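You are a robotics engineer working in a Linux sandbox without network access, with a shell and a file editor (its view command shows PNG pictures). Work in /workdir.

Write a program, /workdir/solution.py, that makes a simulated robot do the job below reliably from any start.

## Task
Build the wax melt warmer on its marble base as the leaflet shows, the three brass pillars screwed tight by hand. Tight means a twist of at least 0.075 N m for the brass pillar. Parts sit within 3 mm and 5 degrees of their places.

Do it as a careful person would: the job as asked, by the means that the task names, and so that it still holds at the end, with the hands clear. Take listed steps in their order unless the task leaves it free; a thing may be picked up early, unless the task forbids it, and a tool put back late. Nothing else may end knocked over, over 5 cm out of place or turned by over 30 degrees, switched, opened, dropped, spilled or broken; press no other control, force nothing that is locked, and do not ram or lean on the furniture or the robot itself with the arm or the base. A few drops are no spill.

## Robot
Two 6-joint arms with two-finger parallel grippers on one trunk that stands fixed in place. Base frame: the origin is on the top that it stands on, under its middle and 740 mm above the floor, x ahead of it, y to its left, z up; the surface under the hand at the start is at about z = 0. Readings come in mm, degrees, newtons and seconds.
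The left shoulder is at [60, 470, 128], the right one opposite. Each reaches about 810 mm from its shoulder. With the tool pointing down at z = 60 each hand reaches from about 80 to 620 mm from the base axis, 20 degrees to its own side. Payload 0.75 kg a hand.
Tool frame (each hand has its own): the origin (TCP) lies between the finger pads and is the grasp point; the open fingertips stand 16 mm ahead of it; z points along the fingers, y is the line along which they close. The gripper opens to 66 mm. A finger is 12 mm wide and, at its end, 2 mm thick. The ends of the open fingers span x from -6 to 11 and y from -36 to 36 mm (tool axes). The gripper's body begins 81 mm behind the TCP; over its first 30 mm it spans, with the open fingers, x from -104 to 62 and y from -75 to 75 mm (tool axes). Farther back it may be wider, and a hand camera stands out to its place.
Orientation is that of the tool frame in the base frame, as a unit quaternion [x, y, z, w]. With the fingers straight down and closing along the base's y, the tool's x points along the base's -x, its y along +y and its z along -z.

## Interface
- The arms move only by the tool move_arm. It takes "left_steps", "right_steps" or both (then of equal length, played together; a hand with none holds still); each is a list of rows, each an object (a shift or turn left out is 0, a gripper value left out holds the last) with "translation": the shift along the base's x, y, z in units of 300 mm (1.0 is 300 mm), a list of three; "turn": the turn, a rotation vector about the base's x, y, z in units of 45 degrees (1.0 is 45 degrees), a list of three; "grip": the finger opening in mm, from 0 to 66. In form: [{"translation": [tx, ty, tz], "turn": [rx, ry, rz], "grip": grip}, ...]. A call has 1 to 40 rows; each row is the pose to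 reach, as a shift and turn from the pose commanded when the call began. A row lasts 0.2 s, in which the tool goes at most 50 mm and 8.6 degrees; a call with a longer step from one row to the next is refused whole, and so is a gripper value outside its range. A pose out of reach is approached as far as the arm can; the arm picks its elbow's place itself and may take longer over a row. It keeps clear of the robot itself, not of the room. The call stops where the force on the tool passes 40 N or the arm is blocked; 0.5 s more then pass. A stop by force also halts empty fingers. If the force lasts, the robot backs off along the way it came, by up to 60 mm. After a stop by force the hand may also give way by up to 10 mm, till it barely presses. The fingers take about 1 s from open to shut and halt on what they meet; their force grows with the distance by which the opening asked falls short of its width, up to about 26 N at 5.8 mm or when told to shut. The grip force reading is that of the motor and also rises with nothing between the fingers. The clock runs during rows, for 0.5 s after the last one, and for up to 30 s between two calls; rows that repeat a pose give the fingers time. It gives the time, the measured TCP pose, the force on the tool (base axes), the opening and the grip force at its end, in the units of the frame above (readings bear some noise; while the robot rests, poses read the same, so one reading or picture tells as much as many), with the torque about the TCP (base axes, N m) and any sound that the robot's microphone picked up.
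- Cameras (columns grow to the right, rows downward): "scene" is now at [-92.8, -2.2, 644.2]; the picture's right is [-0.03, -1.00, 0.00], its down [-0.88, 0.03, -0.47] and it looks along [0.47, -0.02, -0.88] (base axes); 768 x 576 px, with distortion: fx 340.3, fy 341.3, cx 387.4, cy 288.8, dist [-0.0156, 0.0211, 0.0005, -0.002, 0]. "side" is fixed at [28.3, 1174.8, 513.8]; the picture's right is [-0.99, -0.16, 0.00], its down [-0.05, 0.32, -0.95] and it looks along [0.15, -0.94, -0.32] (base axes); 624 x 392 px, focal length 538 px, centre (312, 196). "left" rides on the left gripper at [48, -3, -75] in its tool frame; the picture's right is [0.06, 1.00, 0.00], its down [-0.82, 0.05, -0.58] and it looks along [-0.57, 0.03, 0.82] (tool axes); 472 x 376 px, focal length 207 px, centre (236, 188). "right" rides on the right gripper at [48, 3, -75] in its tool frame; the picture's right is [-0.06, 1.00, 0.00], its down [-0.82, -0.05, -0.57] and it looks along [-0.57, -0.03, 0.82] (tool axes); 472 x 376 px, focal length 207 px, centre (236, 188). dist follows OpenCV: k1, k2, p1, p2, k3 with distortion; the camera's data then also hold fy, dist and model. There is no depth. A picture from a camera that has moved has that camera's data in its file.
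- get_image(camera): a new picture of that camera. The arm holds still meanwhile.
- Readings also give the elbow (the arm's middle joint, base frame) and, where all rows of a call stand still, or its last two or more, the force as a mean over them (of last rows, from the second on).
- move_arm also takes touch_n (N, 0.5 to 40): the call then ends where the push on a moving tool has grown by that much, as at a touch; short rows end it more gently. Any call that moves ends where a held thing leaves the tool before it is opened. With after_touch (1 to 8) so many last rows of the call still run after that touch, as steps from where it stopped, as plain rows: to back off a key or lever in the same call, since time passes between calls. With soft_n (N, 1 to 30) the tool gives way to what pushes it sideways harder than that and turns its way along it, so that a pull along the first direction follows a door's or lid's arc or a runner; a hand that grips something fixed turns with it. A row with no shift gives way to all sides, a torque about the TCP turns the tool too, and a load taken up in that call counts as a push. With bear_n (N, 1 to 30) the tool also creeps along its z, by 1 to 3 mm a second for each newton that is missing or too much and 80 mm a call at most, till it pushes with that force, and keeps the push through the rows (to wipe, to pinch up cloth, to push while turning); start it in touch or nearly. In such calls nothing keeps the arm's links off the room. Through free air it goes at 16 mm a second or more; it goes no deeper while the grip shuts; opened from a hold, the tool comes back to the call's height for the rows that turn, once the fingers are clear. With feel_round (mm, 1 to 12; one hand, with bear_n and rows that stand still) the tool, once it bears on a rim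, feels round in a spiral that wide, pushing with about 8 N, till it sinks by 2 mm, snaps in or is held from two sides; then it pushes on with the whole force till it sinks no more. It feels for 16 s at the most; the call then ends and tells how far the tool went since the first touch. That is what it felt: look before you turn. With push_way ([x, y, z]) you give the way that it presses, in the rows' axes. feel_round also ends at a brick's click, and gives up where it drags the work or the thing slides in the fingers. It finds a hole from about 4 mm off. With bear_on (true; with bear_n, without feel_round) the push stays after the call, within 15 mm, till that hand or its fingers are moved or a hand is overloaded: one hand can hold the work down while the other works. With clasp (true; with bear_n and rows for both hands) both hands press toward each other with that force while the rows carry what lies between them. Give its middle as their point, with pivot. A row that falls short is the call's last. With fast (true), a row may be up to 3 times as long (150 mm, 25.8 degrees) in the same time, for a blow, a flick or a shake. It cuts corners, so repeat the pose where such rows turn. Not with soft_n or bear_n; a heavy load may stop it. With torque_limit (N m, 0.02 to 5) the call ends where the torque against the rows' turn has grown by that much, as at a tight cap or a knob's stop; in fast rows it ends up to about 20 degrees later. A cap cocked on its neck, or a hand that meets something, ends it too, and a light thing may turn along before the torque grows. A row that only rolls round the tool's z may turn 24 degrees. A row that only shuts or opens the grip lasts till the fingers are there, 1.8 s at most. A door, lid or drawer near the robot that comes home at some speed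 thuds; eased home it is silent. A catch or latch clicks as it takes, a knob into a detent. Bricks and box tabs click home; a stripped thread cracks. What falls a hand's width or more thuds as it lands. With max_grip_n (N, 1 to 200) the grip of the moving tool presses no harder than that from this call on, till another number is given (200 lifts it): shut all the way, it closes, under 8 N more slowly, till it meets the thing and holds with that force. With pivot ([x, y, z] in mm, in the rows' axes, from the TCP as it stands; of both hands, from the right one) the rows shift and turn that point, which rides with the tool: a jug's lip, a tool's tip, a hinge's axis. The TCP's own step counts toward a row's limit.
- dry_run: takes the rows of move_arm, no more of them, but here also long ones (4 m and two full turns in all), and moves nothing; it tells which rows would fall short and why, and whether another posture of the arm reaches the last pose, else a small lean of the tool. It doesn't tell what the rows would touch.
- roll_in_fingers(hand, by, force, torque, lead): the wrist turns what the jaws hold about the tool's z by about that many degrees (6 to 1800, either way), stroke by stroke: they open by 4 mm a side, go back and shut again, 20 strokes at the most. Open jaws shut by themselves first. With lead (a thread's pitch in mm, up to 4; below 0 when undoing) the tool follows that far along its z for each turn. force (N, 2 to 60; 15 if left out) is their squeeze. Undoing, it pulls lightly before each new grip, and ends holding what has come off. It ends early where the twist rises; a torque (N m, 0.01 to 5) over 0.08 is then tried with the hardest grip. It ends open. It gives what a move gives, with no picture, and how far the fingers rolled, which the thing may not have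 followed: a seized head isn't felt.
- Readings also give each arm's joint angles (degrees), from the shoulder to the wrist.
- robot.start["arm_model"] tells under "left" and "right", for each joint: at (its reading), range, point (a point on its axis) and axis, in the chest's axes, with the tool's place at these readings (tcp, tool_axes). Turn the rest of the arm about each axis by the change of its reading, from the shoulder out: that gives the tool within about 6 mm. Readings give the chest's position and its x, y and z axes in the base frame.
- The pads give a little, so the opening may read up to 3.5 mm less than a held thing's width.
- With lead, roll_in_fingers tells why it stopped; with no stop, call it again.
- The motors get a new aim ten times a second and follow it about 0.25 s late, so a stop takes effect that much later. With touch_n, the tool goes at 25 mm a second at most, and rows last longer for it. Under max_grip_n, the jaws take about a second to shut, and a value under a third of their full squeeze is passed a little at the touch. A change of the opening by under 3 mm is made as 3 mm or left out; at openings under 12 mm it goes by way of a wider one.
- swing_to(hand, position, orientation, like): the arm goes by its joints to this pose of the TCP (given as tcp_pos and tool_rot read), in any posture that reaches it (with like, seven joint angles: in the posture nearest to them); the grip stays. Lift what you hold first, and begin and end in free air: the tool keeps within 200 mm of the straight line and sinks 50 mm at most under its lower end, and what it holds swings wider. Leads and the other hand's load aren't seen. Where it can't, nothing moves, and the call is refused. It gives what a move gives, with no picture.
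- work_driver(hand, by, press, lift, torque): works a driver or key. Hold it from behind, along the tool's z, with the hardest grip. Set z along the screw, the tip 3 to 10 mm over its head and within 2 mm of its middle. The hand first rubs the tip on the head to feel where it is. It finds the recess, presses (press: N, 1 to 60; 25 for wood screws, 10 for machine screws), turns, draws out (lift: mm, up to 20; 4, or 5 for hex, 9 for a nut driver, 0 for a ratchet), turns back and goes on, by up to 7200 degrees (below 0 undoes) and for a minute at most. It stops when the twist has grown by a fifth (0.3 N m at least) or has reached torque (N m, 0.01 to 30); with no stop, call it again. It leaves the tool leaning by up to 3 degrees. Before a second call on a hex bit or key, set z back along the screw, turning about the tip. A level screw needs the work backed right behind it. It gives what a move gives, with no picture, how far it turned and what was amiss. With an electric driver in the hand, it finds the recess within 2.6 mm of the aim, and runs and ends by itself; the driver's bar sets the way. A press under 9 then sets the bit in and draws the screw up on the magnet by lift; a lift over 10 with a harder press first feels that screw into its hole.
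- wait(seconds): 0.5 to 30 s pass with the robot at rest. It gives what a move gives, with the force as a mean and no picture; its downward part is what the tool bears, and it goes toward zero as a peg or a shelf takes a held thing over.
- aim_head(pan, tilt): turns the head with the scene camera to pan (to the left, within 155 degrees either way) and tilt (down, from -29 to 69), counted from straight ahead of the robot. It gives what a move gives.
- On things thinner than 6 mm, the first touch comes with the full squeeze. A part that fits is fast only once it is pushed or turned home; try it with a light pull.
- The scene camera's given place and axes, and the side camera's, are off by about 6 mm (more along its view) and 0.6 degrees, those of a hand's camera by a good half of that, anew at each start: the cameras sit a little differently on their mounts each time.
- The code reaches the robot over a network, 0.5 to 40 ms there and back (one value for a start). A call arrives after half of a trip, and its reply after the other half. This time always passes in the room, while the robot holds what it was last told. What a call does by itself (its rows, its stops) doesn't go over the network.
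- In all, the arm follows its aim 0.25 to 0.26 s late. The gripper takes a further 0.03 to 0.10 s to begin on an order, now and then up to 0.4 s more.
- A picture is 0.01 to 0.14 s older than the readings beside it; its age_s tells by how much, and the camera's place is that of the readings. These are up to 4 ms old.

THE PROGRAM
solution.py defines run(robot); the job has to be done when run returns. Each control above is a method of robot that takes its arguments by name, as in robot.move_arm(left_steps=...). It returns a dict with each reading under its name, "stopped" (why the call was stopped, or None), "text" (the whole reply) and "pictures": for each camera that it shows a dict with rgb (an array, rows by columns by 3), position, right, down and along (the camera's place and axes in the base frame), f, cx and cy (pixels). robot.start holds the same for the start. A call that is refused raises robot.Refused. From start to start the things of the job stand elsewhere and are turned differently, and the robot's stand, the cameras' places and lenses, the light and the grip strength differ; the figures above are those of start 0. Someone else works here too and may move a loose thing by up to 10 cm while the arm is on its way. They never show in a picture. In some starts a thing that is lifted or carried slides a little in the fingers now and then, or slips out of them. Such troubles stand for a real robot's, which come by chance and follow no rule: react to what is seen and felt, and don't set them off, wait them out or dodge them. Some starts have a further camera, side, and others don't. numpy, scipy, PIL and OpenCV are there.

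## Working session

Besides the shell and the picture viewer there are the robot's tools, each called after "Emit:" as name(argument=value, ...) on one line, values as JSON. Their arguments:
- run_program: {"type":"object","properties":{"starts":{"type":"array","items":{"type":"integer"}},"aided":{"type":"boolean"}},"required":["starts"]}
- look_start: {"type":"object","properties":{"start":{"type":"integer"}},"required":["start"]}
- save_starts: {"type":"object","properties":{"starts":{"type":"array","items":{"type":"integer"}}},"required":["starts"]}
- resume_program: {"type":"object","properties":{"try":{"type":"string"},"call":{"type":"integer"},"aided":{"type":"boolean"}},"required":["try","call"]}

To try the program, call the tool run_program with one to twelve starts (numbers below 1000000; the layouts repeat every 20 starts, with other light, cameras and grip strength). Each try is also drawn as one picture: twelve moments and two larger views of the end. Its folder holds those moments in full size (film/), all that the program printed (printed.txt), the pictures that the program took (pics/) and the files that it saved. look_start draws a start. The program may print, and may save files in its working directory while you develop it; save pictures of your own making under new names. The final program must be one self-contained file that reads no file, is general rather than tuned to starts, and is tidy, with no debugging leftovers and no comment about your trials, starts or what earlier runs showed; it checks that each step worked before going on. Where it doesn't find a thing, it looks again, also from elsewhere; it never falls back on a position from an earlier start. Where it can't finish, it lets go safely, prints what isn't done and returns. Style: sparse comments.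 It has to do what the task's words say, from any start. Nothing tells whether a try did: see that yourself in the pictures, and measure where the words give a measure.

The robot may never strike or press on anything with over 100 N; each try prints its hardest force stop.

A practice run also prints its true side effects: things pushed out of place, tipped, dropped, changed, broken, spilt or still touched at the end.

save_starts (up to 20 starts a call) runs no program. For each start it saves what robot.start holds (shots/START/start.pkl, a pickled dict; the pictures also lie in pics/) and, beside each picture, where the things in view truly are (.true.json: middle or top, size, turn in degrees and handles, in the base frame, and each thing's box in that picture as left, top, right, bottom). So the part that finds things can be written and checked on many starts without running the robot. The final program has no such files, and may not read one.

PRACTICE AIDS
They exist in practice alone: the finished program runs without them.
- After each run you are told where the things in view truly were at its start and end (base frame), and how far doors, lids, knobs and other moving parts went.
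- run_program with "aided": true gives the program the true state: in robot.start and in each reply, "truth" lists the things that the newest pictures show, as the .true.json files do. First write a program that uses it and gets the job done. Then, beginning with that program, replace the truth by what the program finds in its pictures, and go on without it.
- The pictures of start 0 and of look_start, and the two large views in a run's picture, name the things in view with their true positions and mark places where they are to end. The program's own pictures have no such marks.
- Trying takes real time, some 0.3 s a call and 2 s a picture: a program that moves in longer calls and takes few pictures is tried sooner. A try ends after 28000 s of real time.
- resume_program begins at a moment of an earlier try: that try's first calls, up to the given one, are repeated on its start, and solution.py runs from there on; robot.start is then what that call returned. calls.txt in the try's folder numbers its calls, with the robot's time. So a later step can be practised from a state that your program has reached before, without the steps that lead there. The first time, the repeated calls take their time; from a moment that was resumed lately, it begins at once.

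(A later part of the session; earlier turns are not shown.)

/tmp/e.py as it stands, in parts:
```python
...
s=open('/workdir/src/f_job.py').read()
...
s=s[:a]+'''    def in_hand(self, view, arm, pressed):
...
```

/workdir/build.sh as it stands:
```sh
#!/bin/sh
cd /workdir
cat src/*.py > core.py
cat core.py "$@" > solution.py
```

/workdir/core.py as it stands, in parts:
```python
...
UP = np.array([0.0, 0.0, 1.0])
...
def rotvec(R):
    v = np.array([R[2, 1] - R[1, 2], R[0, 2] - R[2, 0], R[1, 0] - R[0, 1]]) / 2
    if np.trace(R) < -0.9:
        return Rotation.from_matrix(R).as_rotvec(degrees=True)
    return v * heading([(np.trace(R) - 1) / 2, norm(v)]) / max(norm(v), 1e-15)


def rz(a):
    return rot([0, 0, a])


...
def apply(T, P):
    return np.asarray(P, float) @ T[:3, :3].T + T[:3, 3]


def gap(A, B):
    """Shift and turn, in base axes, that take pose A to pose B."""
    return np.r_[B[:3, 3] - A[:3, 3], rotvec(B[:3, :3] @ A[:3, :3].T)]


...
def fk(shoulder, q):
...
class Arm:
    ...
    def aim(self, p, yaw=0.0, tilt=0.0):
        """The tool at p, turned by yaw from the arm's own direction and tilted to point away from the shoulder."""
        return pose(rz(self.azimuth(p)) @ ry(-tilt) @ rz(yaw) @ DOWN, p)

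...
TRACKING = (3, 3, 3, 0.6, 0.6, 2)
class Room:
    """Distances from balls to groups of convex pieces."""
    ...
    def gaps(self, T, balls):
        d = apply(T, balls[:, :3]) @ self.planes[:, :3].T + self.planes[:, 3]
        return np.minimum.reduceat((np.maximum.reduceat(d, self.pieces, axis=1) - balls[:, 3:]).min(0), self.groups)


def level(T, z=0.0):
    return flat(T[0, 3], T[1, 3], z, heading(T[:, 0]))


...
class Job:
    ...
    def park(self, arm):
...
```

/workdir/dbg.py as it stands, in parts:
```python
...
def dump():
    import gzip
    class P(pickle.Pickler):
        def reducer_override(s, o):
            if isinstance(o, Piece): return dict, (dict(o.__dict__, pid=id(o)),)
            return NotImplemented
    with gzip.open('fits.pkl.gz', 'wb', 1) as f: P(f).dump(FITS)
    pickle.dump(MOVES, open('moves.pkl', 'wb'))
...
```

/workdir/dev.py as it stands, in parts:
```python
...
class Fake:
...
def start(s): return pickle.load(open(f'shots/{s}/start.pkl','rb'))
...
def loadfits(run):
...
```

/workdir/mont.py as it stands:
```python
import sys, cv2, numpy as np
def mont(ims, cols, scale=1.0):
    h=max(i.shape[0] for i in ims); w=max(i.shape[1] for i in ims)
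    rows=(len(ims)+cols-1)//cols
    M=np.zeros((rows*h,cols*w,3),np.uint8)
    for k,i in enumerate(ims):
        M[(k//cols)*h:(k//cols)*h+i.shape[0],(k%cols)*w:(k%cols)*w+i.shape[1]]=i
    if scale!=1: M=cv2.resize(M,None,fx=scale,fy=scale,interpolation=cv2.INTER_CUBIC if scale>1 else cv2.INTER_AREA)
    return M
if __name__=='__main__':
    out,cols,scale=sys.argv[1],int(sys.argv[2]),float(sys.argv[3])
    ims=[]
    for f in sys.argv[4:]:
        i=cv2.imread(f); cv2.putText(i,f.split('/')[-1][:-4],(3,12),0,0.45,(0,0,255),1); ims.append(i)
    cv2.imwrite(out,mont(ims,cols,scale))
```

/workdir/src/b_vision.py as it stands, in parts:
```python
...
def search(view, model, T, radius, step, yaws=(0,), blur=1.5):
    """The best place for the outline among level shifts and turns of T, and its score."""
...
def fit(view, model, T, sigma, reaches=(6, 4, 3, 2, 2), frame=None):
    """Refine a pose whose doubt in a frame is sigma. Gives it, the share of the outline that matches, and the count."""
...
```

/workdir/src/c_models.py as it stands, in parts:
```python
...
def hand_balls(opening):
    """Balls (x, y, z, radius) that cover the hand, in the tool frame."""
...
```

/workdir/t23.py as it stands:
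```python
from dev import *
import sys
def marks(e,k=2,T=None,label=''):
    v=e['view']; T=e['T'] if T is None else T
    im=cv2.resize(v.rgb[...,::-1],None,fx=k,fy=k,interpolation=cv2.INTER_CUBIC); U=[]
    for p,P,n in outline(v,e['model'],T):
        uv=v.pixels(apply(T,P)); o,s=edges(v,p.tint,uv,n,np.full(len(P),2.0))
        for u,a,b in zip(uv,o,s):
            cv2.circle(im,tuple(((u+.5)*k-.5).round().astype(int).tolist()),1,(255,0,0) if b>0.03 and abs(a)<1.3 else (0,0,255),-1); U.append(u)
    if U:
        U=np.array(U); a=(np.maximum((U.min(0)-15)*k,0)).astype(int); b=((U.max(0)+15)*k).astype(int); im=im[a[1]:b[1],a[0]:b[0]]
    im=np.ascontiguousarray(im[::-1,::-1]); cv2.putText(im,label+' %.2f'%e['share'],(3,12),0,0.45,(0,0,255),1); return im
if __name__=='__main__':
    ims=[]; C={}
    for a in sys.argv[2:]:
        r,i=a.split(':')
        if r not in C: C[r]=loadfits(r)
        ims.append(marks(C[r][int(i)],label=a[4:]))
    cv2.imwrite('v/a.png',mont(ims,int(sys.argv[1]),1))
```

View /workdir/v/a.png

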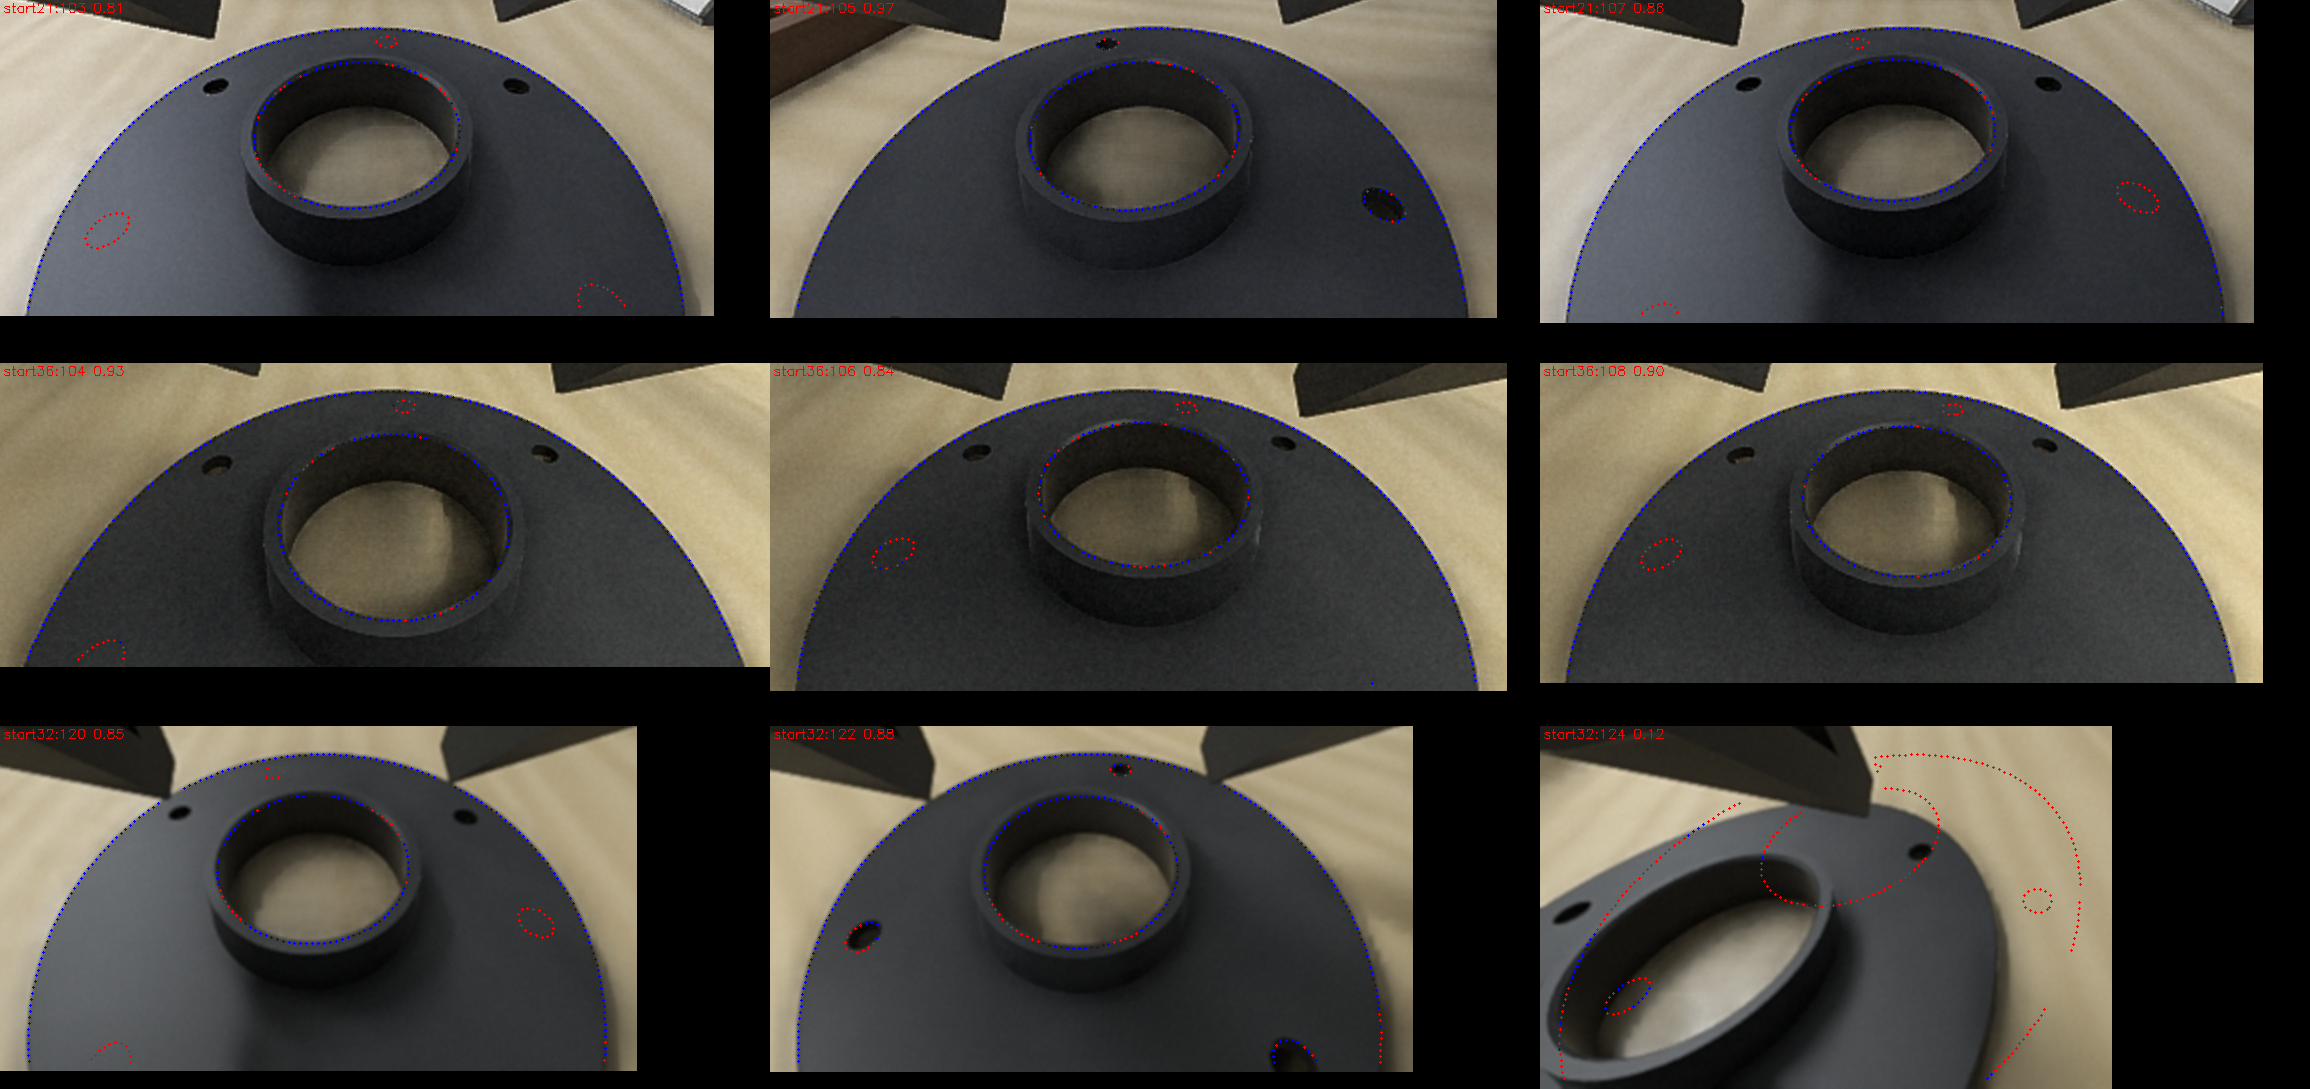

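```bash
cd /workdir && sed -n '/CK 9/,$p' runs/025_start36/log.txt | grep -v "^left\|^right\|^chest\|^head\|^time" | cut -c1-170 | sed -n '1,75p'
```

```text
CK 9 311
      fit103 track sight marble base 0.93 327 [ 0.3  0.5 -1.5  0.1 -0.2  0.5]
      fit104 track sight top plate 0.93 268 [-0.5 -1.3 -2.7  0.2 -0.  -1.2]
  TROUBLE t563 c315 f105 the top plate has moved 66.1 [ 203.  -190.8   55.9]
      fit105 track sight marble base 0.95 274 [ 0.7  0.2 -1.6 -0.1 -0.4 -0.6]
      fit106 track sight top plate 0.84 241 [-1.6 -2.9 -2.8  0.3 -0.1  0.1]
  TROUBLE t576 c319 f107 the top plate has moved 66.1 [ 206.4 -180.8   50.7]
      fit107 track sight marble base 0.93 267 [ 1.9  0.  -1.8 -0.  -0.4 -0. ]
      fit108 track sight top plate 0.90 253 [-0.3 -2.1 -2.6  0.2 -0.1  0.5]
 pick t599 c328 f109 l top plate tilt 38 open 54.7 [ 1.   0.  -0.  -0.2  0.4 -0.2]
      fit109 _i in_hand top plate 0.67 206 [ 0.5 -0.1 -0.1 -0.  -0.2  0.1]
      fit110 _i in_hand top plate 0.33 103 [-0.9 -0.  -2.6  0.1  1.  -0.1]
      fit111 _i in_hand top plate 0.70 216 [ 0.1 -0.   0.1 -0.   0.  -0. ]
      fit112 _i in_hand top plate 0.25 78 [-0.4 -0.2 -1.7  0.1  0.2 -0.1]
   down (0, 0) -3 [-1.3  4.  10.6  1.6  0.9 -0.7] [-2.6, 0.5, 15.5]
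      fit113 _i in_hand top plate 0.69 214 [ 0.3  0.1 -0.7 -0.2  1.8  0.2]
      fit114 _i in_hand top plate 0.22 70 [ 0.3 -0.3 -2.2  0.1  0.7 -0. ]
   down (0, 0) -3 [-0.8  2.5 10.8  1.2  0.9 -0.8] [-3.5, 1.9, 12.5]
      fit115 _i in_hand top plate 0.71 217 [ 0.4 -0.  -0.3  0.   1.9  0. ]
      fit116 _i in_hand top plate 0.27 84 [-0.4 -0.4 -2.4  0.1 -0.3 -0.1]
   down (0, 0) -3 [-1.1  2.7 10.6  1.1  1.  -0.4] [-2.6, 0.5, 13.4]
      fit117 _i in_hand top plate 0.69 197 [ 0.3 -0.  -0.5 -0.   1.8 -0. ]
      fit118 _i in_hand top plate 0.23 73 [-0.8 -0.4 -2.2  0.  -0.5 -0.1]
   down (0, 1.5) -3 [-1.8  3.9 10.3  1.3  1.1 -0.7] [-3.4, 1.0, 14.1]
      fit119 _i in_hand top plate 0.65 182 [ 0.4  0.1 -0.5 -0.   1.9  0. ]
      fit120 _i in_hand top plate 0.17 53 [ 0.1 -0.4 -1.3  0.1  0.3 -0.1]
   down (0, -1.5) -3 [-1.   0.9 10.5  1.3  0.8 -0.4] [-3.6, 0.9, 13.2]
      fit121 _i in_hand top plate 0.65 175 [ 0.3  0.  -0.4 -0.1  1.4  0.2]
      fit122 _i in_hand top plate 0.18 53 [-0.5 -0.1 -1.3 -0.   0.3 -0. ]
   down (1.5, 0) -3 [ 0.5  2.5 10.1  1.   0.8 -0.4] [-2.9, 2.1, 11.0]
      fit123 _i in_hand top plate 0.61 162 [ 0.1  0.  -0.5 -0.   1.2  0.1]
      fit124 _i in_hand top plate 0.17 50 [-0.5 -0.1 -1.   0.  -0.2  0. ]
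   down (-1.5, 0) -3 [-2.4  1.7 10.5  1.3  0.8 -0.4] [-3.1, 2.3, 12.8]
  TROUBLE t653 c365 f125 the top plate does not go in 54.7 [386.  110.8 146.1]
      fit125 _i in_hand top plate 0.62 163 [ 0.3  0.1 -0.2 -0.   1.6  0.1]
      fit126 _i in_hand top plate 0.21 57 [-0.7 -0.  -1.3 -0.1  0.8 -0.1]
      fit127 _i in_hand top plate 0.58 154 [-0.  -0.  -0.1 -0.  -0.1  0. ]
      fit128 _i in_hand top plate 0.18 48 [-0.8 -0.1 -0.9 -0.   0.6 -0.1]
   down (0, 0) -3 [-2.2  2.5 10.1  1.1  0.9 -0.3] [-3.0, 2.0, 11.9]
      fit129 _i in_hand top plate 0.52 135 [ 0.1 -0.  -0.5  0.   1.3  0. ]
      fit130 _i in_hand top plate 0.17 47 [-0.1  0.1 -0.8 -0.   1.7  0.1]
   down (0, 0) -3 [-0.9  3.  10.   1.   0.8 -0.4] [-2.1, 2.3, 11.9]
      fit131 _i in_hand top plate 0.51 130 [ 0.2  0.  -0.2 -0.   1.3 -0. ]
      fit132 _i in_hand top plate 0.20 53 [-0.5 -0.  -0.9 -0.   1.2 -0. ]
   down (0, 0) -3 [-0.3  2.4 10.3  0.9  0.8 -0.4] [-3.8, 1.7, 9.9]
      fit133 _i in_hand top plate 0.53 133 [ 0.1 -0.  -0.4  0.   1.3 -0. ]
      fit134 _i in_hand top plate 0.18 48 [-0.7  0.3 -1.4 -0.1  0.9  0.1]
   down (0, 1.5) -3 [-1.8  3.7 10.1  1.1  0.9 -0.2] [-3.1, 3.4, 10.7]
      fit135 _i in_hand top plate 0.58 140 [ 0.2  0.  -0.3 -0.   1.7  0. ]
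      fit136 _i in_hand top plate 0.18 46 [-0.5  0.2 -1.3 -0.1  0.6  0.1]
   down (0, -1.5) -3 [-1.6  1.9  9.7  1.2  1.  -0.1] [-2.3, 2.0, 11.4]
      fit137 _i in_hand top plate 0.56 138 [ 0.  -0.1 -0.4  0.   1.8  0.1]
      fit138 _i in_hand top plate 0.16 42 [-0.6  0.2 -1.3 -0.   0.4 -0. ]
   down (1.5, 0) -3 [ 1.2  2.1  9.7  0.9  0.9 -0.7] [-3.4, 1.8, 11.0]
      fit139 _i in_hand top plate 0.52 130 [ 0.1 -0.  -0.3  0.   1.5  0. ]
      fit140 _i in_hand top plate 0.17 44 [ 0.9 -0.2 -0.9  0.1  1.6 -0.1]
   down (-1.5, 0) -3 [-3.5  1.9  9.4  1.1  1.1 -0.6] [-3.6, 0.2, 9.8]
  TROUBLE t706 c405 f141 the top plate does not go in 54.7 [385.5 111.6 143.3]
      fit141 _i in_hand top plate 0.50 127 [ 0.5  0.1 -1.  -0.   1.8  0. ]
      fit142 _i in_hand top plate 0.23 58 [ 0.2 -0.  -0.4 -0.   1.7 -0. ]
      fit143 _i in_hand top plate 0.56 149 [-0.3 -0.   0.5 -0.   0.2 -0. ]
      fit144 _i in_hand top plate 0.25 61 [ 0.4 -0.1 -2.2  0.   0.9 -0.1]
   down (0, 0) -3 [-0.8  3.2  9.4  1.1  1.1 -0.6] [-1.6, 1.8, 10.4]
      fit145 _i in_hand top plate 0.53 149 [ 0.8  0.  -1.9 -0.   1.6  0.1]
      fit146 _i in_hand top plate 0.25 65 [-0.1 -0.2  0.7 -0.1  0.7  0.1]
   down (0, 0) -3 [-1.3  1.5  9.4  1.1  1.  -0.2] [-1.6, 2.1, 10.2]
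      fit147 _i in_hand top plate 0.45 97 [ 1.   0.  -2.1 -0.   1.7  0.1]
      fit148 _i in_hand top plate 0.22 56 [-0.  -0.   0.6 -0.   0.8  0. ]
   down (0, 0) -3 [-0.1  3.   9.1  1.1  0.9 -0.6] [-2.1, 0.7, 10.2]
      fit149 _i in_hand top plate 0.46 97 [ 0.9  0.3 -2.2 -0.   1.4  0.1]
      fit150 _i in_hand top plate 0.30 74 [ 0.4  0.2 -0.5 -0.1 -0.4  0.3]
   down (0, 1.5) -3 [-1.   3.4  8.8  1.1  1.1 -0.4] [-2.6, 1.7, 10.1]
   down (0, 1.5) -7 [-1.2  3.8  8.9  1.4  1.3 -0.7] [-3.1, 3.1, 12.0]
      fit151 _i in_hand top plate 0.19 44 [ 0.8  0.  -1.8  0.   1.5 -0. ]
      fit152 _i in_hand top plate 0.34 60 [ 0.2  0.1 -1.  -0.   1.7  0.1]
```

```bash
cd /workdir && grep -n "pick" runs/020_start4/log.txt | head -3; cat > /tmp/probe.py <<'EOF'

import pickle, re
def run(robot):
    J = Job(robot); out = []
    for arm in J.arms: J.park(arm)
    arm = J.arms[0]
    zs = (220, 160, 130, 100, 80, 60, 40, 20)
    for az in (-58, -10):
      for tilt in (0, 15, -15):
        for r in (110, 135, 160, 185):
            line = []
            for roll in (0, 45, 90, 135, -45, -90, -135):
                T0 = fk(arm.shoulder, arm.command)
                p = np.r_[arm.shoulder[:2] + rz(az)[:2, 0] * r, 0]
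                Ts = [arm.aim(p + UP * z, roll, tilt) for z in zs]
                rows = [dict(translation=list(d[:3] / 300), turn=list(d[3:] / 45)) for d in (gap(T0, T) for T in Ts)]
                try: t = robot.dry_run(left_steps=rows)['text']
                except robot.Refused as e: t = 'REF ' + str(e)
                out.append((az, tilt, r, roll, t))
    pickle.dump(out, open('probe.pkl', 'wb'))
    for o in out[:3]: print(o)
EOF
./build.sh /tmp/probe.py
```

```text
grep: runs/020_start4/log.txt: No such file or directory
```

Emit:
run_program(starts=[24], aided=true)

```text
start 24: the program ran to its end; ended at 10 s after 172 calls; force stops 0; side effects: none; picture: runs/026_start24/film.png
truly, at the start (base frame, mm): marble warmer base middle [403.0, 93.0, 15.0], turned -92.0 degrees; teal tealight holder middle [440.0, 366.0, 13.0], turned 49.0 degrees; red night light middle [133.0, 355.0, 11.0], turned -93.0 degrees; amber pane middle [296.0, 247.0, 48.0], turned -95.0 degrees; amber pane middle [346.0, 242.0, 48.0], turned -95.0 degrees; amber pane middle [395.0, 238.0, 48.0], turned -95.0 degrees; black top plate middle [359.0, -193.0, 9.0], turned -178.0 degrees; white melt dish middle [238.0, 92.0, 11.0], turned 15.0 degrees; purple wax melt middle [513.0, 330.0, 10.0], turned -10.0 degrees; brass pillar middle [358.0, -75.0, 59.0], turned -91.0 degrees; brass pillar middle [408.0, -76.0, 59.0], turned -91.0 degrees; brass pillar middle [458.0, -77.0, 59.0], turned -91.0 degrees; pane stand middle [346.0, 242.0, 12.0], turned -95.0 degrees; pillar block middle [408.0, -76.0, 11.0], turned -91.0 degrees; medium mould tube middle [373.0, -330.0, 40.0], turned -90.0 degrees; wide mould tube middle [278.0, -330.0, 31.0], turned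 -90.0 degrees
truly, at the end (base frame, mm): marble warmer base middle [403.0, 93.0, 15.0], turned -92.0 degrees; teal tealight holder middle [440.0, 366.0, 13.0], turned 49.0 degrees; red night light middle [133.0, 355.0, 11.0], turned -93.0 degrees; amber pane middle [296.0, 247.0, 48.0], turned -95.0 degrees; amber pane middle [346.0, 242.0, 48.0], turned -95.0 degrees; amber pane middle [395.0, 238.0, 48.0], turned -95.0 degrees; black top plate middle [359.0, -193.0, 9.0], turned -178.0 degrees; white melt dish middle [238.0, 92.0, 11.0], turned 15.0 degrees; purple wax melt middle [513.0, 330.0, 10.0], turned -10.0 degrees; brass pillar middle [358.0, -75.0, 59.0], turned -91.0 degrees; brass pillar middle [408.0, -76.0, 59.0], turned -91.0 degrees; brass pillar middle [458.0, -77.0, 59.0], turned -91.0 degrees; yellow mould foot middle [278.0, -420.0, 10.0], turned -90.0 degrees; red mould foot middle [373.0, -420.0, 10.0], turned -90.0 degrees; wide mould tube middle [278.0, -330.0, 31.0], turned -90.0 degrees; medium mould tube middle [373.0, -330.0, 40.0], turned -90.0 degrees
(-58, 0, 110, 0, "left hand would fall short: row 5, 6, 7, 8 (row 5: the arm would meet the robot's body; short by 22.0 mm and 0.0 degrees; no clear posture reaches the last pose from here)")
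(-58, 0, 110, 45, "left hand would fall short: row 5, 6, 7, 8 (row 5: the arm would meet the robot's body; short by 22.0 mm and 0.0 degrees; no clear posture reaches the last pose from here)")
(-58, 0, 110, 90, "left hand would fall short: row 4, 5, 6, 7, 8 (row 4: the arm would meet the robot's body; short by 9.0 mm and 0.0 degrees; no clear posture reaches the last pose from here)")
```

```bash
cd /workdir && ./build.sh dbg.py; cat > t36.py <<'EOF'
import pickle,re
from dev import *
O=pickle.load(open('runs/026_start24/probe.pkl','rb'))
zs = (220, 160, 130, 100, 80, 60, 40, 20)
J=Job(Fake(start(4))); arm=J.arms[0]; room=Room([J.fixed])
last=None
for az,tilt,r,roll,t in O:
    if (az,tilt,r)!=last: print(); print(az,tilt,r,end=': '); last=(az,tilt,r)
    m=re.search(r"row (\d+): ([^;]*); short by ([\d.]+)",t)
    if m:
        z=zs[int(m[1])-1]+float(m[3]); T=arm.aim(np.r_[arm.shoulder[:2] + rz(az)[:2, 0] * r, z],roll,tilt)
        print('%d:z%.0f%s(g%.0f)'%(roll,z,'' if 'body' in m[2] else m[2][:14],room.gaps(T,hand_balls(57))[0]),end=' ')
    else:
        T=arm.aim(np.r_[arm.shoulder[:2] + rz(az)[:2, 0] * r, 20],roll,tilt)
        print('%d:ok(g%.0f)'%(roll,room.gaps(T,hand_balls(57))[0]) if 'short' not in t else t[:50],end=' ')
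EOF
python t36.py; grep -a "pick" runs/020_start4/printed.txt | head -3
```

```text
-58 0 110: 0:z102(g16) 45:z102(g-8) 90:z109(g-9) 135:z106(g-10) -45:z105(g-8) -90:z106(g-11) -135:z259joint 6 at its(g93) 
-58 0 135: 0:z35(g2) 45:z102(g12) 90:z102(g4) 135:z79(g7) -45:z100(g12) -90:z101(g5) -135:z262joint 6 at its(g96) 
-58 0 160: 0:ok(g26) 45:z65(g29) 90:z73(g18) 135:z37(g16) -45:z38(g24) -90:z73(g19) -135:z264joint 6 at its(g98) 
-58 0 185: 0:ok(g50) 45:ok(g33) 90:ok(g28) 135:ok(g33) -45:ok(g33) -90:ok(g31) -135:z268joint 6 at its(g102) 
-58 15 110: 0:z104(g3) 45:z110(g-18) 90:z117(g-14) 135:z113(g-17) -45:z113(g-16) -90:z115(g-16) -135:z246joint 6 at its(g75) 
-58 15 135: 0:z57(g-16) 45:z110(g2) 90:z111(g-5) 135:z90(g-9) -45:z99(g-3) -90:z109(g-4) -135:z251joint 6 at its(g80) 
-58 15 160: 0:z30(g5) 45:z81(g6) 90:z86(g-0) 135:z64(g-3) -45:z64(g6) -90:z86(g-0) -135:z255joint 6 at its(g84) 
-58 15 185: 0:z25(g23) 45:z52(g30) 90:z47(g24) 135:ok(g15) -45:ok(g18) -90:z46(g24) -135:z259joint 6 at its(g95) 
-58 -15 110: 0:z102(g26) 45:z97(g5) 90:z98(g-7) 135:z100(g2) -45:z99(g5) -90:z97(g-6) -135:z267joint 6 at its(g95) 
-58 -15 135: 0:ok(g23) 45:z96(g29) 90:z93(g13) 135:z66(g21) -45:z91(g29) -90:z91(g15) -135:z269joint 6 at its(g97) 
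-58 -15 160: 0:ok(g47) 45:z25(g24) 90:z32(g13) 135:ok(g21) -45:ok(g22) -90:z34(g15) -135:z271joint 6 at its(g103) 
-58 -15 185: 0:ok(g72) 45:ok(g43) 90:ok(g35) 135:ok(g43) -45:ok(g42) -90:ok(g37) -135:z274joint 6 at its(g114) 
-10 0 110: 0:z105(g19) 45:z105(g-7) 90:z104(g-13) 135:z100(g-12) -45:z105(g-9) -90:z102(g-15) -135:z104(g-11) 
-10 0 135: 0:z40(g4) 45:z104(g12) 90:z102(g6) 135:z100(g6) -45:z102(g10) -90:z102(g4) -135:z95(g7) 
-10 0 160: 0:ok(g28) 45:z51(g23) 90:z68(g19) 135:z62(g17) -45:z65(g29) -90:z69(g19) -135:z52(g18) 
-10 0 185: 0:ok(g53) 45:ok(g33) 90:ok(g33) 135:ok(g33) -45:ok(g33) -90:ok(g32) -135:ok(g33) 
-10 15 110: 0:z107(g6) 45:z112(g-17) 90:z112(g-19) 135:z106(g-21) -45:z111(g-18) -90:z110(g-21) -135:z110(g-20) 
-10 15 135: 0:z58(g-15) 45:z104(g-3) 90:z110(g-4) 135:z106(g-3) -45:z110(g2) -90:z108(g-6) -135:z99(g-8) 
-10 15 160: 0:z33(g8) 45:z74(g5) 90:z84(g-2) 135:z78(g-3) -45:z80(g5) -90:z83(g-2) -135:z74(g-4) 
-10 15 185: 0:z26(g24) 45:z34(g28) 90:z43(g22) 135:z49(g16) -45:z33(g30) -90:z45(g22) -135:z33(g17) 
-10 -15 110: 0:z105(g29) 45:z99(g4) 90:z93(g-6) 135:z96(g1) -45:z96(g3) -90:z93(g-8) -135:z99(g1) 
-10 -15 135: 0:ok(g22) 45:z97(g27) 90:z93(g14) 135:z96(g24) -45:z96(g28) -90:z93(g14) -135:z95(g24) 
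-10 -15 160: 0:ok(g45) 45:ok(g19) 90:ok(g16) 135:ok(g22) -45:ok(g22) -90:ok(g15) -135:ok(g19) 
-10 -15 185: 0:ok(g68) 45:ok(g42) 90:ok(g39) 135:ok(g43) -45:ok(g43) -90:ok(g38) -135:ok(g43)  pick t96 l teal holder tilt 0 True open 45.2 [ 0.3 -0.5  0.   0.2 -0.2  0.3] f13
 pick t130 l night light tilt 0 True open 37.1 [ 0.4 -0.4 -1.1  0.3  0.2 -0.2] f22
 pick t167 l brass pillar tilt 15 True open 13.3 [ 1.   0.2 -0.2 -0.4  0.5 -0.3] f31
```

```bash
cd /workdir && sed -n '/CK 5/,/twist/p' runs/025_start32/log.txt | cut -c1-150; sed -n '/CK 9/,/CK 10/p' runs/025_start28/log.txt | cut -c1-150;  sed -n '/pick t714/,/CK 10/p' runs/025_start32/log.txt | cut -c1-150
```

```text
CK 5 210
      fit62 track sight pillar block 0.94 107 [ 0.7  0.2 -0.6 -0.2 -0.2  0.4]
 pick t404 c220 f63 r brass pillar tilt 15 open 13.0 [-0.4 -0.3  0.4  0.2  0.3  0.1]
      crown 0.00 0.86/0.39
      fit63 _i in_hand brass pillar 0.83 72 [ 0.3 -0.2  0.   0.2  0.  -0.1]
      fit64 track sight marble base 0.77 183 [ 0.1 -1.5 -0.6 -0.   0.4  0.1]
      crown 0.00 0.86/0.39
      fit65 _i in_hand brass pillar 0.84 74 [ 0.9  0.1 -0.2 -0.   0.5  0. ]
      fit66 track sight marble base 0.78 197 [ 0.6  0.  -0.5  0.2  0.4 -0.1]
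   down (0, 0) -3 [ 3.  -4.5  5.9 -0.9 -0.8 -0. ] [3.5, 5.1, 12.9]
   down (0, 0) -7 [ 3.9 -6.1  5.6 -1.5 -1.2 -0. ] [4.6, 4.9, 14.1]
      crown -2.75 0.54/0.36
      fit67 _i in_hand brass pillar 0.91 96 [ 6.4  0.3 -1.3 -0.3  3.9  0.1]
  SLID t418 c229 f68 brass pillar [ 5.7  0.4 -4.  -0.3  3.9  0.1]
      fit68 track sight marble base 0.76 189 [-0.5 -0.1 -0.8 -0.   0.3  0. ]
   down (0, 0) -3 [ 2.  -6.1  7.3 -1.6 -0.8 -0.3] [2.0, 4.4, 13.1]
      crown 9.75 0.35/0.33
      fit69 _i in_hand brass pillar 0.88 98 [ 4.6  0.5 -1.9 -0.3  4.1  0.1]
  SLID t426 c235 f70 brass pillar [ 4.6  0.5 -1.9 -0.3  4.1  0.1]
      fit70 track sight marble base 0.71 192 [ 1.6 -0.1 -0.4 -0.1  0.4  0.2]
   down (0, 0) -3 [ 1.3  1.7 -0.   0.1  0.   0.4] [-1.6, -1.2, 11.1]
      crown -4.00 0.49/0.39
      fit71 _i in_hand brass pillar 0.78 87 [ 0.1 -0.7  0.3  0.6 -0.3 -0.3]
      fit72 track sight marble base 0.76 201 [ 0.8 -1.  -0.8 -0.1  0.1 -0.2]
      crown -4.00 0.37/0.36
      fit73 _i in_hand brass pillar 0.83 93 [ 1.   0.1 -0.  -0.1  0.2  0. ]
      fit74 track sight marble base 0.69 222 [ 1.1 -0.7 -0.7 -0.2  0.2 -0.2]
   down (0, 1.5) -3 [ 1.7 -3.9  7.  -1.2 -0.9 -0.3] [1.5, 3.1, 11.3]
      crown 8.00 0.36/0.34
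      fit75 _i in_hand brass pillar 0.80 94 [ 3.2  0.3 -1.6 -0.2  2.9  0.1]
  SLID t442 c248 f76 brass pillar [ 3.2  0.3 -1.6 -0.2  2.9  0.1]
      fit76 track sight marble base 0.73 237 [-0.3  0.2 -0.8 -0.1  0.3 -0.1]
   down (0, -1.5) -3 [ 3.5 -5.1  6.7 -1.  -1.  -0.1] [1.5, 4.2, 12.0]
      crown 5.75 0.36/0.30
      fit77 _i in_hand brass pillar 0.83 103 [ 4.   0.  -2.6  0.1  4.1 -0. ]
  SLID t447 c252 f78 brass pillar [ 4.   0.  -2.6  0.1  4.1 -0. ]
      fit78 track sight marble base 0.71 247 [-0.1 -0.3 -0.3 -0.3  0.  -0.3]
   down (1.5, 0) -3 [ 3.1 -3.1  5.3 -0.6 -0.7 -0.2] [0.7, 0.5, 7.5]
   down (1.5, 0) -7 [ 3.3 -3.6  0.3 -0.9 -0.5  0.3] [-0.7, -1.5, 8.9]
      crown 4.25 0.32/0.30
      fit79 _i in_hand brass pillar 0.66 85 [ 4.5 -0.2 -1.5  0.4  2.3 -0.2]
  SLID t453 c256 f80 brass pillar [ 4.5 -0.2 -1.5  0.4  2.3 -0.2]
      fit80 track sight marble base 0.69 234 [-0.4 -0.3 -0.2 -0.2 -0.3  0.2]
 place t453 c256 f81 brass pillar
      fit81 track sight marble base 0.83 321 [ 0.9  0.1 -0.2 -0.2 -0.4  0.1]
      fit82 screw sight marble base 0.83 258 [ 0.8  0.3  0.2  0.  -0.4 -0.3]
   twist t484 c272 f83 l tilt 0 0.05 by 299  13.0
CK 9 330
      fit105 track sight marble base 0.58 311 [ 1.9 -1.7  0.2 -1.3 -0.9  1.1]
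      fit106 track sight top plate 0.97 249 [ 0.3 -2.1  1.9  0.  -0.  -0. ]
      fit107 track sight top plate 0.98 249 [-0.2  0.2  1.5  0.   0.1 -0.2]
 pick t622 c342 f108 r top plate tilt 22 open 55.4 [-0.2  0.1 -0.4 -0.1  0.   0.3]
      fit108 _i in_hand top plate 0.85 236 [-0.2 -0.1 -0.4  0.1 -0.3 -0.2]
      fit109 _i in_hand top plate 0.84 234 [-1.6 -0.2 -4.1  0.2 -0.3 -0. ]
      fit110 _i in_hand top plate 0.84 235 [-0.1  0.  -0.  -0.1  0.2 -0.2]
      fit111 _i in_hand top plate 0.85 236 [-1.5 -0.1 -3.7 -0.1  0.2 -0.2]
   down (0, 0) -3 [ 0.3 -0.2  9.1 -0.5 -0.8 -0.1] [4.3, 9.8, 4.4]
      fit112 _i in_hand top plate 0.88 243 [ 0.1 -0.  -0.1 -0.   0.5 -0.1]
      fit113 _i in_hand top plate 0.88 242 [-1.4 -0.1 -3.7 -0.   0.5 -0.2]
   down (0, 0) -3 [ 1.  -0.4  9.4 -0.6 -1.3 -0.1] [2.5, 10.9, 5.7]
      fit114 _i in_hand top plate 0.83 231 [ 0.2  0.  -0.1 -0.   0.7 -0.1]
      fit115 _i in_hand top plate 0.84 232 [-1.3 -0.1 -3.8 -0.   0.7 -0.1]
   down (0, 0) -3 [ 0.1 -0.1  8.8 -0.6 -0.9  0.1] [3.7, 8.1, 5.0]
   down (0, 0) -7 [-0.  -1.8  7.7 -0.8 -1.2 -0.5] [0.7, -0.3, 10.2]
      fit116 _i in_hand top plate 0.84 232 [ 0.8  0.2 -0.9 -0.6  1.8  0.4]
      fit117 _i in_hand top plate 0.84 232 [-0.7  0.1 -4.6 -0.6  1.8  0.4]
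   down (0, 1.5) -3 [ 0.8  1.   9.3 -0.6 -1.1 -0.1] [3.7, 11.6, 3.4]
      fit118 _i in_hand top plate 0.83 232 [ 0.2 -0.  -0.1  0.   0.5  0. ]
      fit119 _i in_hand top plate 0.83 232 [-1.5 -0.2 -3.7  0.   0.5  0. ]
   down (0, -1.5) -3 [-2.4 -1.4  3.5 -0.  -0.1 -0.3] [3.0, 10.7, 1.8]
   down (0, -1.5) -7 [-2.6 -2.1 -1.3 -0.2 -0.4 -0.8] [0.9, -0.4, 11.4]
 place t665 c370 f120 top plate
      fit120 seated sight marble base 0.88 22 [-1.4 -0.9 -1.4  0.  -0.1  0.5]
      fit121 seated sight top plate 0.93 239 [ 1.3  1.5  0.6 -0.3  0.2  1.5]
 seated True top plate 0.93 [ 1.3  1.5  0.6 -0.3  0.2  1.5]
CK 10 373
 pick t714 c396 f128 r top plate tilt 30 open 54.6 [ 0.7 -0.3  0.3  0.6  0.6 -0.2]
      fit128 _i in_hand top plate 0.87 223 [ 1.   0.2  0.4  0.4  0.  -0.2]
      fit129 _i in_hand top plate 0.88 224 [-1.1  0.  -3.   0.4 -0.  -0.2]
      fit130 _i in_hand top plate 0.82 209 [-0.2 -0.1  0.  -0.   0.1 -0. ]
      fit131 _i in_hand top plate 0.79 202 [-2.1 -0.1 -3.4 -0.   0.  -0.1]
   down (0, 0) -3 [-0.4  0.3  9.4  1.  -0.2 -0.5] [1.6, 4.7, 3.2]
      fit132 _i in_hand top plate 0.80 205 [ 0.1  0.  -0.1 -0.   0.5  0. ]
      fit133 _i in_hand top plate 0.77 196 [-1.8  0.1 -3.6  0.   0.4 -0. ]
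   down (0, 0) -3 [ 0.8  2.6  8.2  0.8 -0.8  0.2] [-2.5, -2.9, 13.0]
   down (0, 0) -7 [ 1.   2.7  8.1  1.2 -0.9  0.2] [-2.8, -3.0, 14.0]
      fit134 _i in_hand top plate 0.77 200 [ 0.4 -0.8 -1.2  1.6  2.  -0.6]
      fit135 _i in_hand top plate 0.51 131 [-1.3 -0.8 -4.2  0.7  1.4 -0.4]
  SLID t741 c412 f136 top plate [ 0.4 -0.8 -1.2  1.6  2.  -0.6]
   down (0, 0) -3 [ 0.6  0.8  7.5  0.7 -0.3 -0.1] [-2.6, -3.2, 11.1]
   down (0, 0) -7 [ 0.7  1.3  6.9  1.1 -0.8  0.1] [-2.7, -4.1, 12.5]
 place t747 c416 f136 top plate
      fit136 seated sight marble base 0.88 21 [-0.7 -0.8 -1.1 -0.  -0.1  0.2]
      fit137 seated sight top plate 0.88 225 [-0.7 -0.   0.1 -0.6 -0.4 -0.7]
 seated True top plate 0.88 [-0.7 -0.   0.1 -0.6 -0.4 -0.7]
CK 10 419
```

```bash
cd /workdir && grep -n -A1 "CK 9" runs/025_start25/log.txt | cut -c1-120; python t23.py 3 025_start28:105 025_start25:102 025_start32:126 025_start36:107 025_start21:102 025_start21:104; grep "fit12[5-7]" runs/025_start32/log.txt
```

```text
176:CK 9 330
177-      fit102 track sight marble base 0.81 467 [ 0.3 -1.8 -0.4 -0.6 -0.1  0.5]
      fit125 track sight marble base 0.83 341 [-0.   0.2 -2.1 -0.2 -0.5  0.1]
      fit126 track sight top plate 0.92 257 [-0.3  0.8 -0.6 -0.8 -0.4 -1. ]
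      fit127 track sight top plate 0.93 245 [ 0.2 -0.3 -0.5 -0.9 -0.5 -0.5]
```

View /workdir/v/a.png

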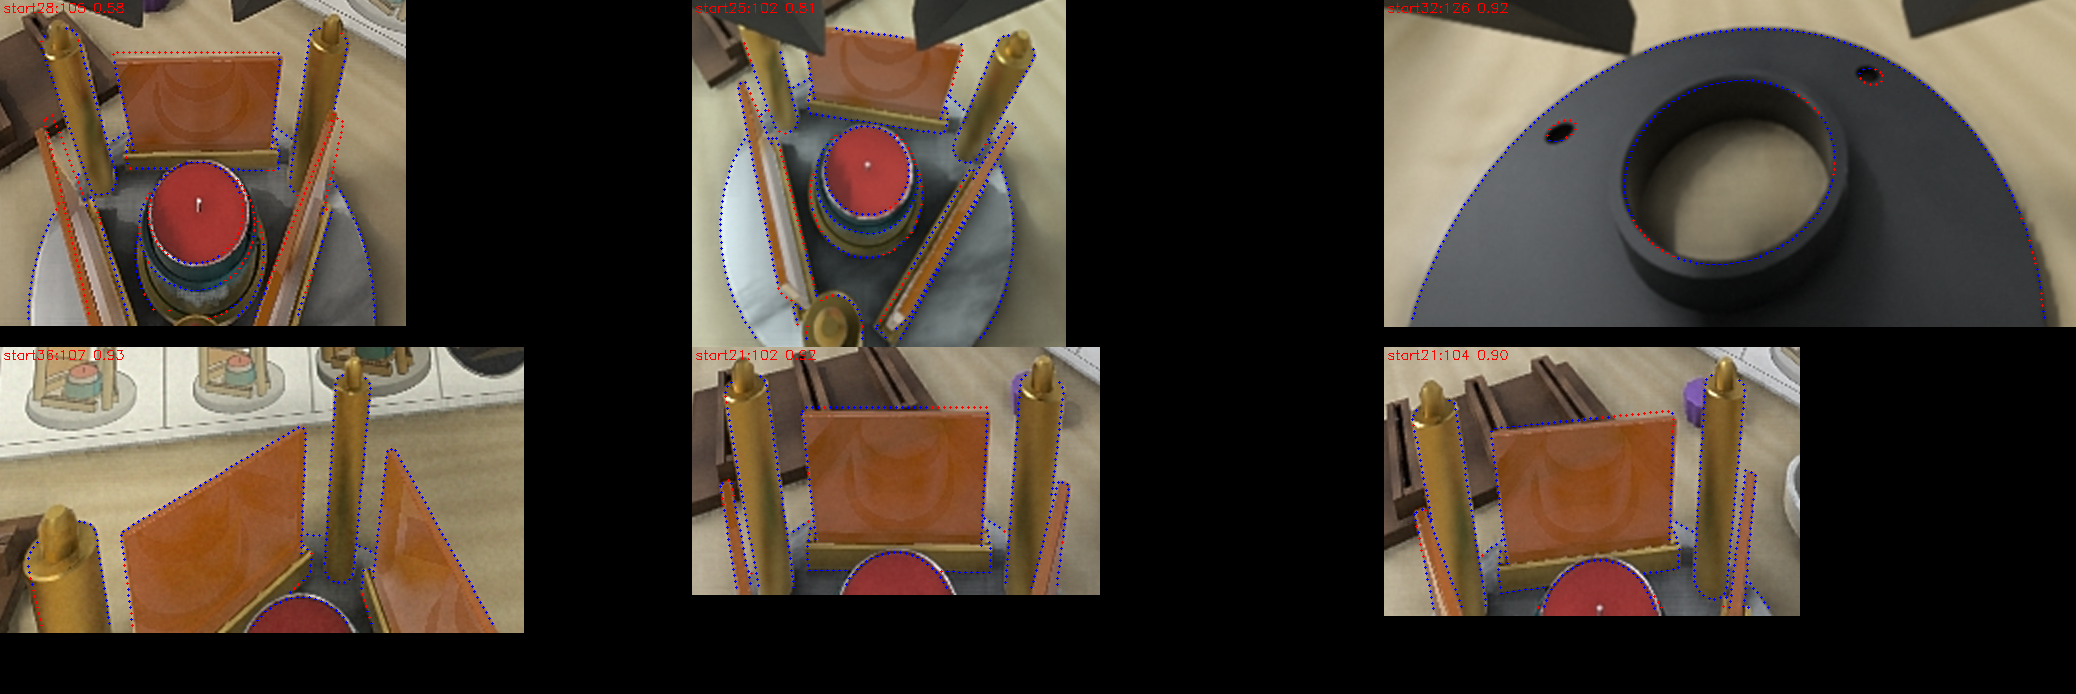

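```bash
cd /workdir && cat > t37.py <<'EOF'
from dev import *
F=loadfits('025_start21')
M=pickle.load(open('runs/025_start21/moves.pkl','rb'))
for i in (100,101,102,104,106,108,110,112):
    e=F[i]; print(i,e['name'],e['cam'][:3,3],e['cam'][:3,2],'->',e['T'][:3,3],rotvec(e['T'][:3,:3]),e['share'])
    if e['name']!='marble base': continue
    for nm,model in (('nopane',[p if p.tint!='amber' else (lambda q:(setattr(q,'tint',None),q)[1])(copy.copy(p)) for p in e['model']]),):
        for T0 in (F[102]['T'],F[104]['T']):
            T,s,c=fit(e['view'],model,level(T0),TRACKING,(10,7,5,3,2,2)); print('      ',nm,T[:3,3],rotvec(T[:3,:3]),round(s,2),c, apply(T,[0,0,120]))
print([(m['side'][0],round(m['t']),m['q'].round().tolist()) for m in M if 525<m['t']<560])
EOF
python t37.py; sed -n 1,12p runs/025_start21/log.txt
```

```text
100 marble base [307.55 185.94 201.06] [ 0.63 -0.3  -0.71] -> [341.21 126.75   0.86] [-0.02 -0.23  2.02] 0.856687898089172
       nopane [341.4  126.6    1.12] [-0.11 -0.53  1.88] 0.88 449 [340.29 126.81 121.12]
       nopane [341.39 126.61   1.14] [-0.11 -0.52  1.89] 0.88 450 [340.29 126.81 121.13]
101 amber pane [307.55 185.94 201.06] [ 0.63 -0.3  -0.71] -> [359.   160.58  18.45] [ -0.8   -1.75 151.89] 1.0
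102 marble base [305.25  45.95 203.89] [ 0.41  0.86 -0.29] -> [340.58 123.65  -1.32] [-0.15 -0.04  2.17] 0.9156976744186046
       nopane [340.7  123.56  -0.84] [-0.2   0.28  2.81] 0.96 184 [341.27 123.99 119.15]
       nopane [340.72 123.57  -0.85] [-0.18  0.28  2.84] 0.96 184 [341.29 123.97 119.15]
104 marble base [295.04  47.82 202.81] [ 0.52  0.8  -0.29] -> [340.66 123.9   -1.02] [ 0.14 -0.    2.75] 0.903485254691689
       nopane [340.36 123.51  -0.11] [-0.07  0.29  2.97] 0.95 198 [340.96 123.67 119.89]
       nopane [340.37 123.51  -0.11] [-0.06  0.29  2.99] 0.95 198 [340.98 123.65 119.89]
106 marble base [306.48  42.29 201.67] [ 0.43  0.86 -0.29] -> [340.42 123.67  -0.6 ] [-0.12  0.14  2.23] 0.8921832884097035
       nopane [340.76 123.79  -0.6 ] [-0.03  0.21  2.8 ] 0.96 199 [341.21 123.86 119.4 ]
       nopane [340.77 123.77  -0.6 ] [-0.03  0.22  2.82] 0.96 198 [341.22 123.85 119.4 ]
108 marble base [306.41  49.36 213.18] [ 0.4   0.81 -0.43] -> [341.   124.09   0.44] [-0.46  0.15  2.1 ] 0.869198312236287
       nopane [341.05 124.09   0.54] [-0.26  0.34  2.66] 0.89 271 [341.75 124.66 120.54]
       nopane [341.08 124.12   0.5 ] [-0.24  0.33  2.7 ] 0.89 271 [341.75 124.63 120.5 ]
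110 marble base [305.34  44.47 205.12] [ 0.43  0.85 -0.3 ] -> [340.76 123.26  -1.02] [-0.15 -0.06  2.25] 0.9320113314447592
       nopane [340.89 123.19  -0.72] [-0.2   0.2   2.81] 0.98 195 [341.29 123.62 119.28]
       nopane [340.91 123.19  -0.72] [-0.2   0.2   2.83] 0.98 195 [341.31 123.61 119.28]
112 marble base [296.04  47.93 201.99] [ 0.5   0.81 -0.29] -> [340.97 124.03  -1.1 ] [ 0.14 -0.08  2.69] 0.9239130434782609
       nopane [340.7  123.71  -0.39] [-0.02  0.25  3.03] 0.95 204 [341.22 123.76 119.61]
       nopane [340.71 123.71  -0.39] [-0.01  0.25  3.05] 0.95 204 [341.23 123.74 119.61]
[('l', 525, [5.0, -24.0, 108.0, -1.0, 95.0, 3.0]), ('r', 531, [64.0, 38.0, 50.0, 4.0, 53.0, -1.0]), ('r', 536, [29.0, 19.0, 108.0, 53.0, 44.0, -94.0]), ('r', 541, [65.0, 38.0, 51.0, -3.0, 53.0, 10.0]), ('r', 546, [52.0, 14.0, 115.0, -50.0, 29.0, 82.0]), ('r', 550, [63.0, 38.0, 52.0, 4.0, 52.0, -1.0]), ('r', 555, [29.0, 18.0, 109.0, 53.0, 44.0, -94.0])]
      fit0 calibrate sight marble base 0.98 340 [-0.5  1.1  3.9 -1.6  0.5  1.5]
      fit1 calibrate sight marble base 0.97 396 [ 0.3  0.8 -0.2 -0.4 -0.4  0.1]
      fit2 calibrate sight marble base 0.99 400 [ 0.4  0.6 -0.  -0.6  0.7  0.3]
      fit3 calibrate sight marble base 0.97 293 [-0.7 -0.2  0.6 -0.1 -0.3 -0.1]
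      fit4 calibrate sight marble base 0.99 442 [-0.1  0.7 -0.7 -0.2 -0.2 -0.1]
      fit5 calibrate sight marble base 0.96 345 [-1.7 -1.3  3.9  1.9  2.5  2.1]
      fit6 calibrate sight marble base 0.92 378 [-0.5 -1.   1.1  0.2  0.3  0.1]
      fit7 calibrate sight marble base 0.94 391 [-0.6 -0.9  0.4 -1.1 -0.7 -0.4]
      fit8 calibrate sight marble base 0.87 258 [ 1.1  1.2 -0.6  0.6 -0.   0. ]
      fit9 calibrate sight marble base 0.95 421 [-0.5 -0.1 -0.6 -0.2 -0.2  0. ]
[array([-0.3,  0.5, -0.2,  1.6,  1.1, -3.1]), array([ 0.9, -0.3,  1.2, -2.4, -0.5, -1.6])] [-8.9 -9.1  0. ] []
CK 1 30
```

```bash
cd /workdir && ls runs/025_start32/pics | grep png | sed -n '55,75p' | tr '\n' ' '; sed -n '216,224p' runs/025_start32/calls.txt | cut -c1-100
```

```text
256_right.png 258_right.png 263_right.png 269_right.png 276_right.png 278_right.png 283_right.png 287_right.png 291_right.png 297_left.png 301_left.png 313_left.png 321_left.png 331_left.png 340_left.png 345_left.png 351_left.png 354_left.png 356_left.png 364_left.png 367_left.png 216 400.4 s move_arm
217 401.5 s move_arm
218 402.3 s move_arm
219 402.3 s get_image
220 404.4 s move_arm
221 409.2 s move_arm
222 409.2 s get_image
223 411.0 s move_arm
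224 411.0 s get_image
```

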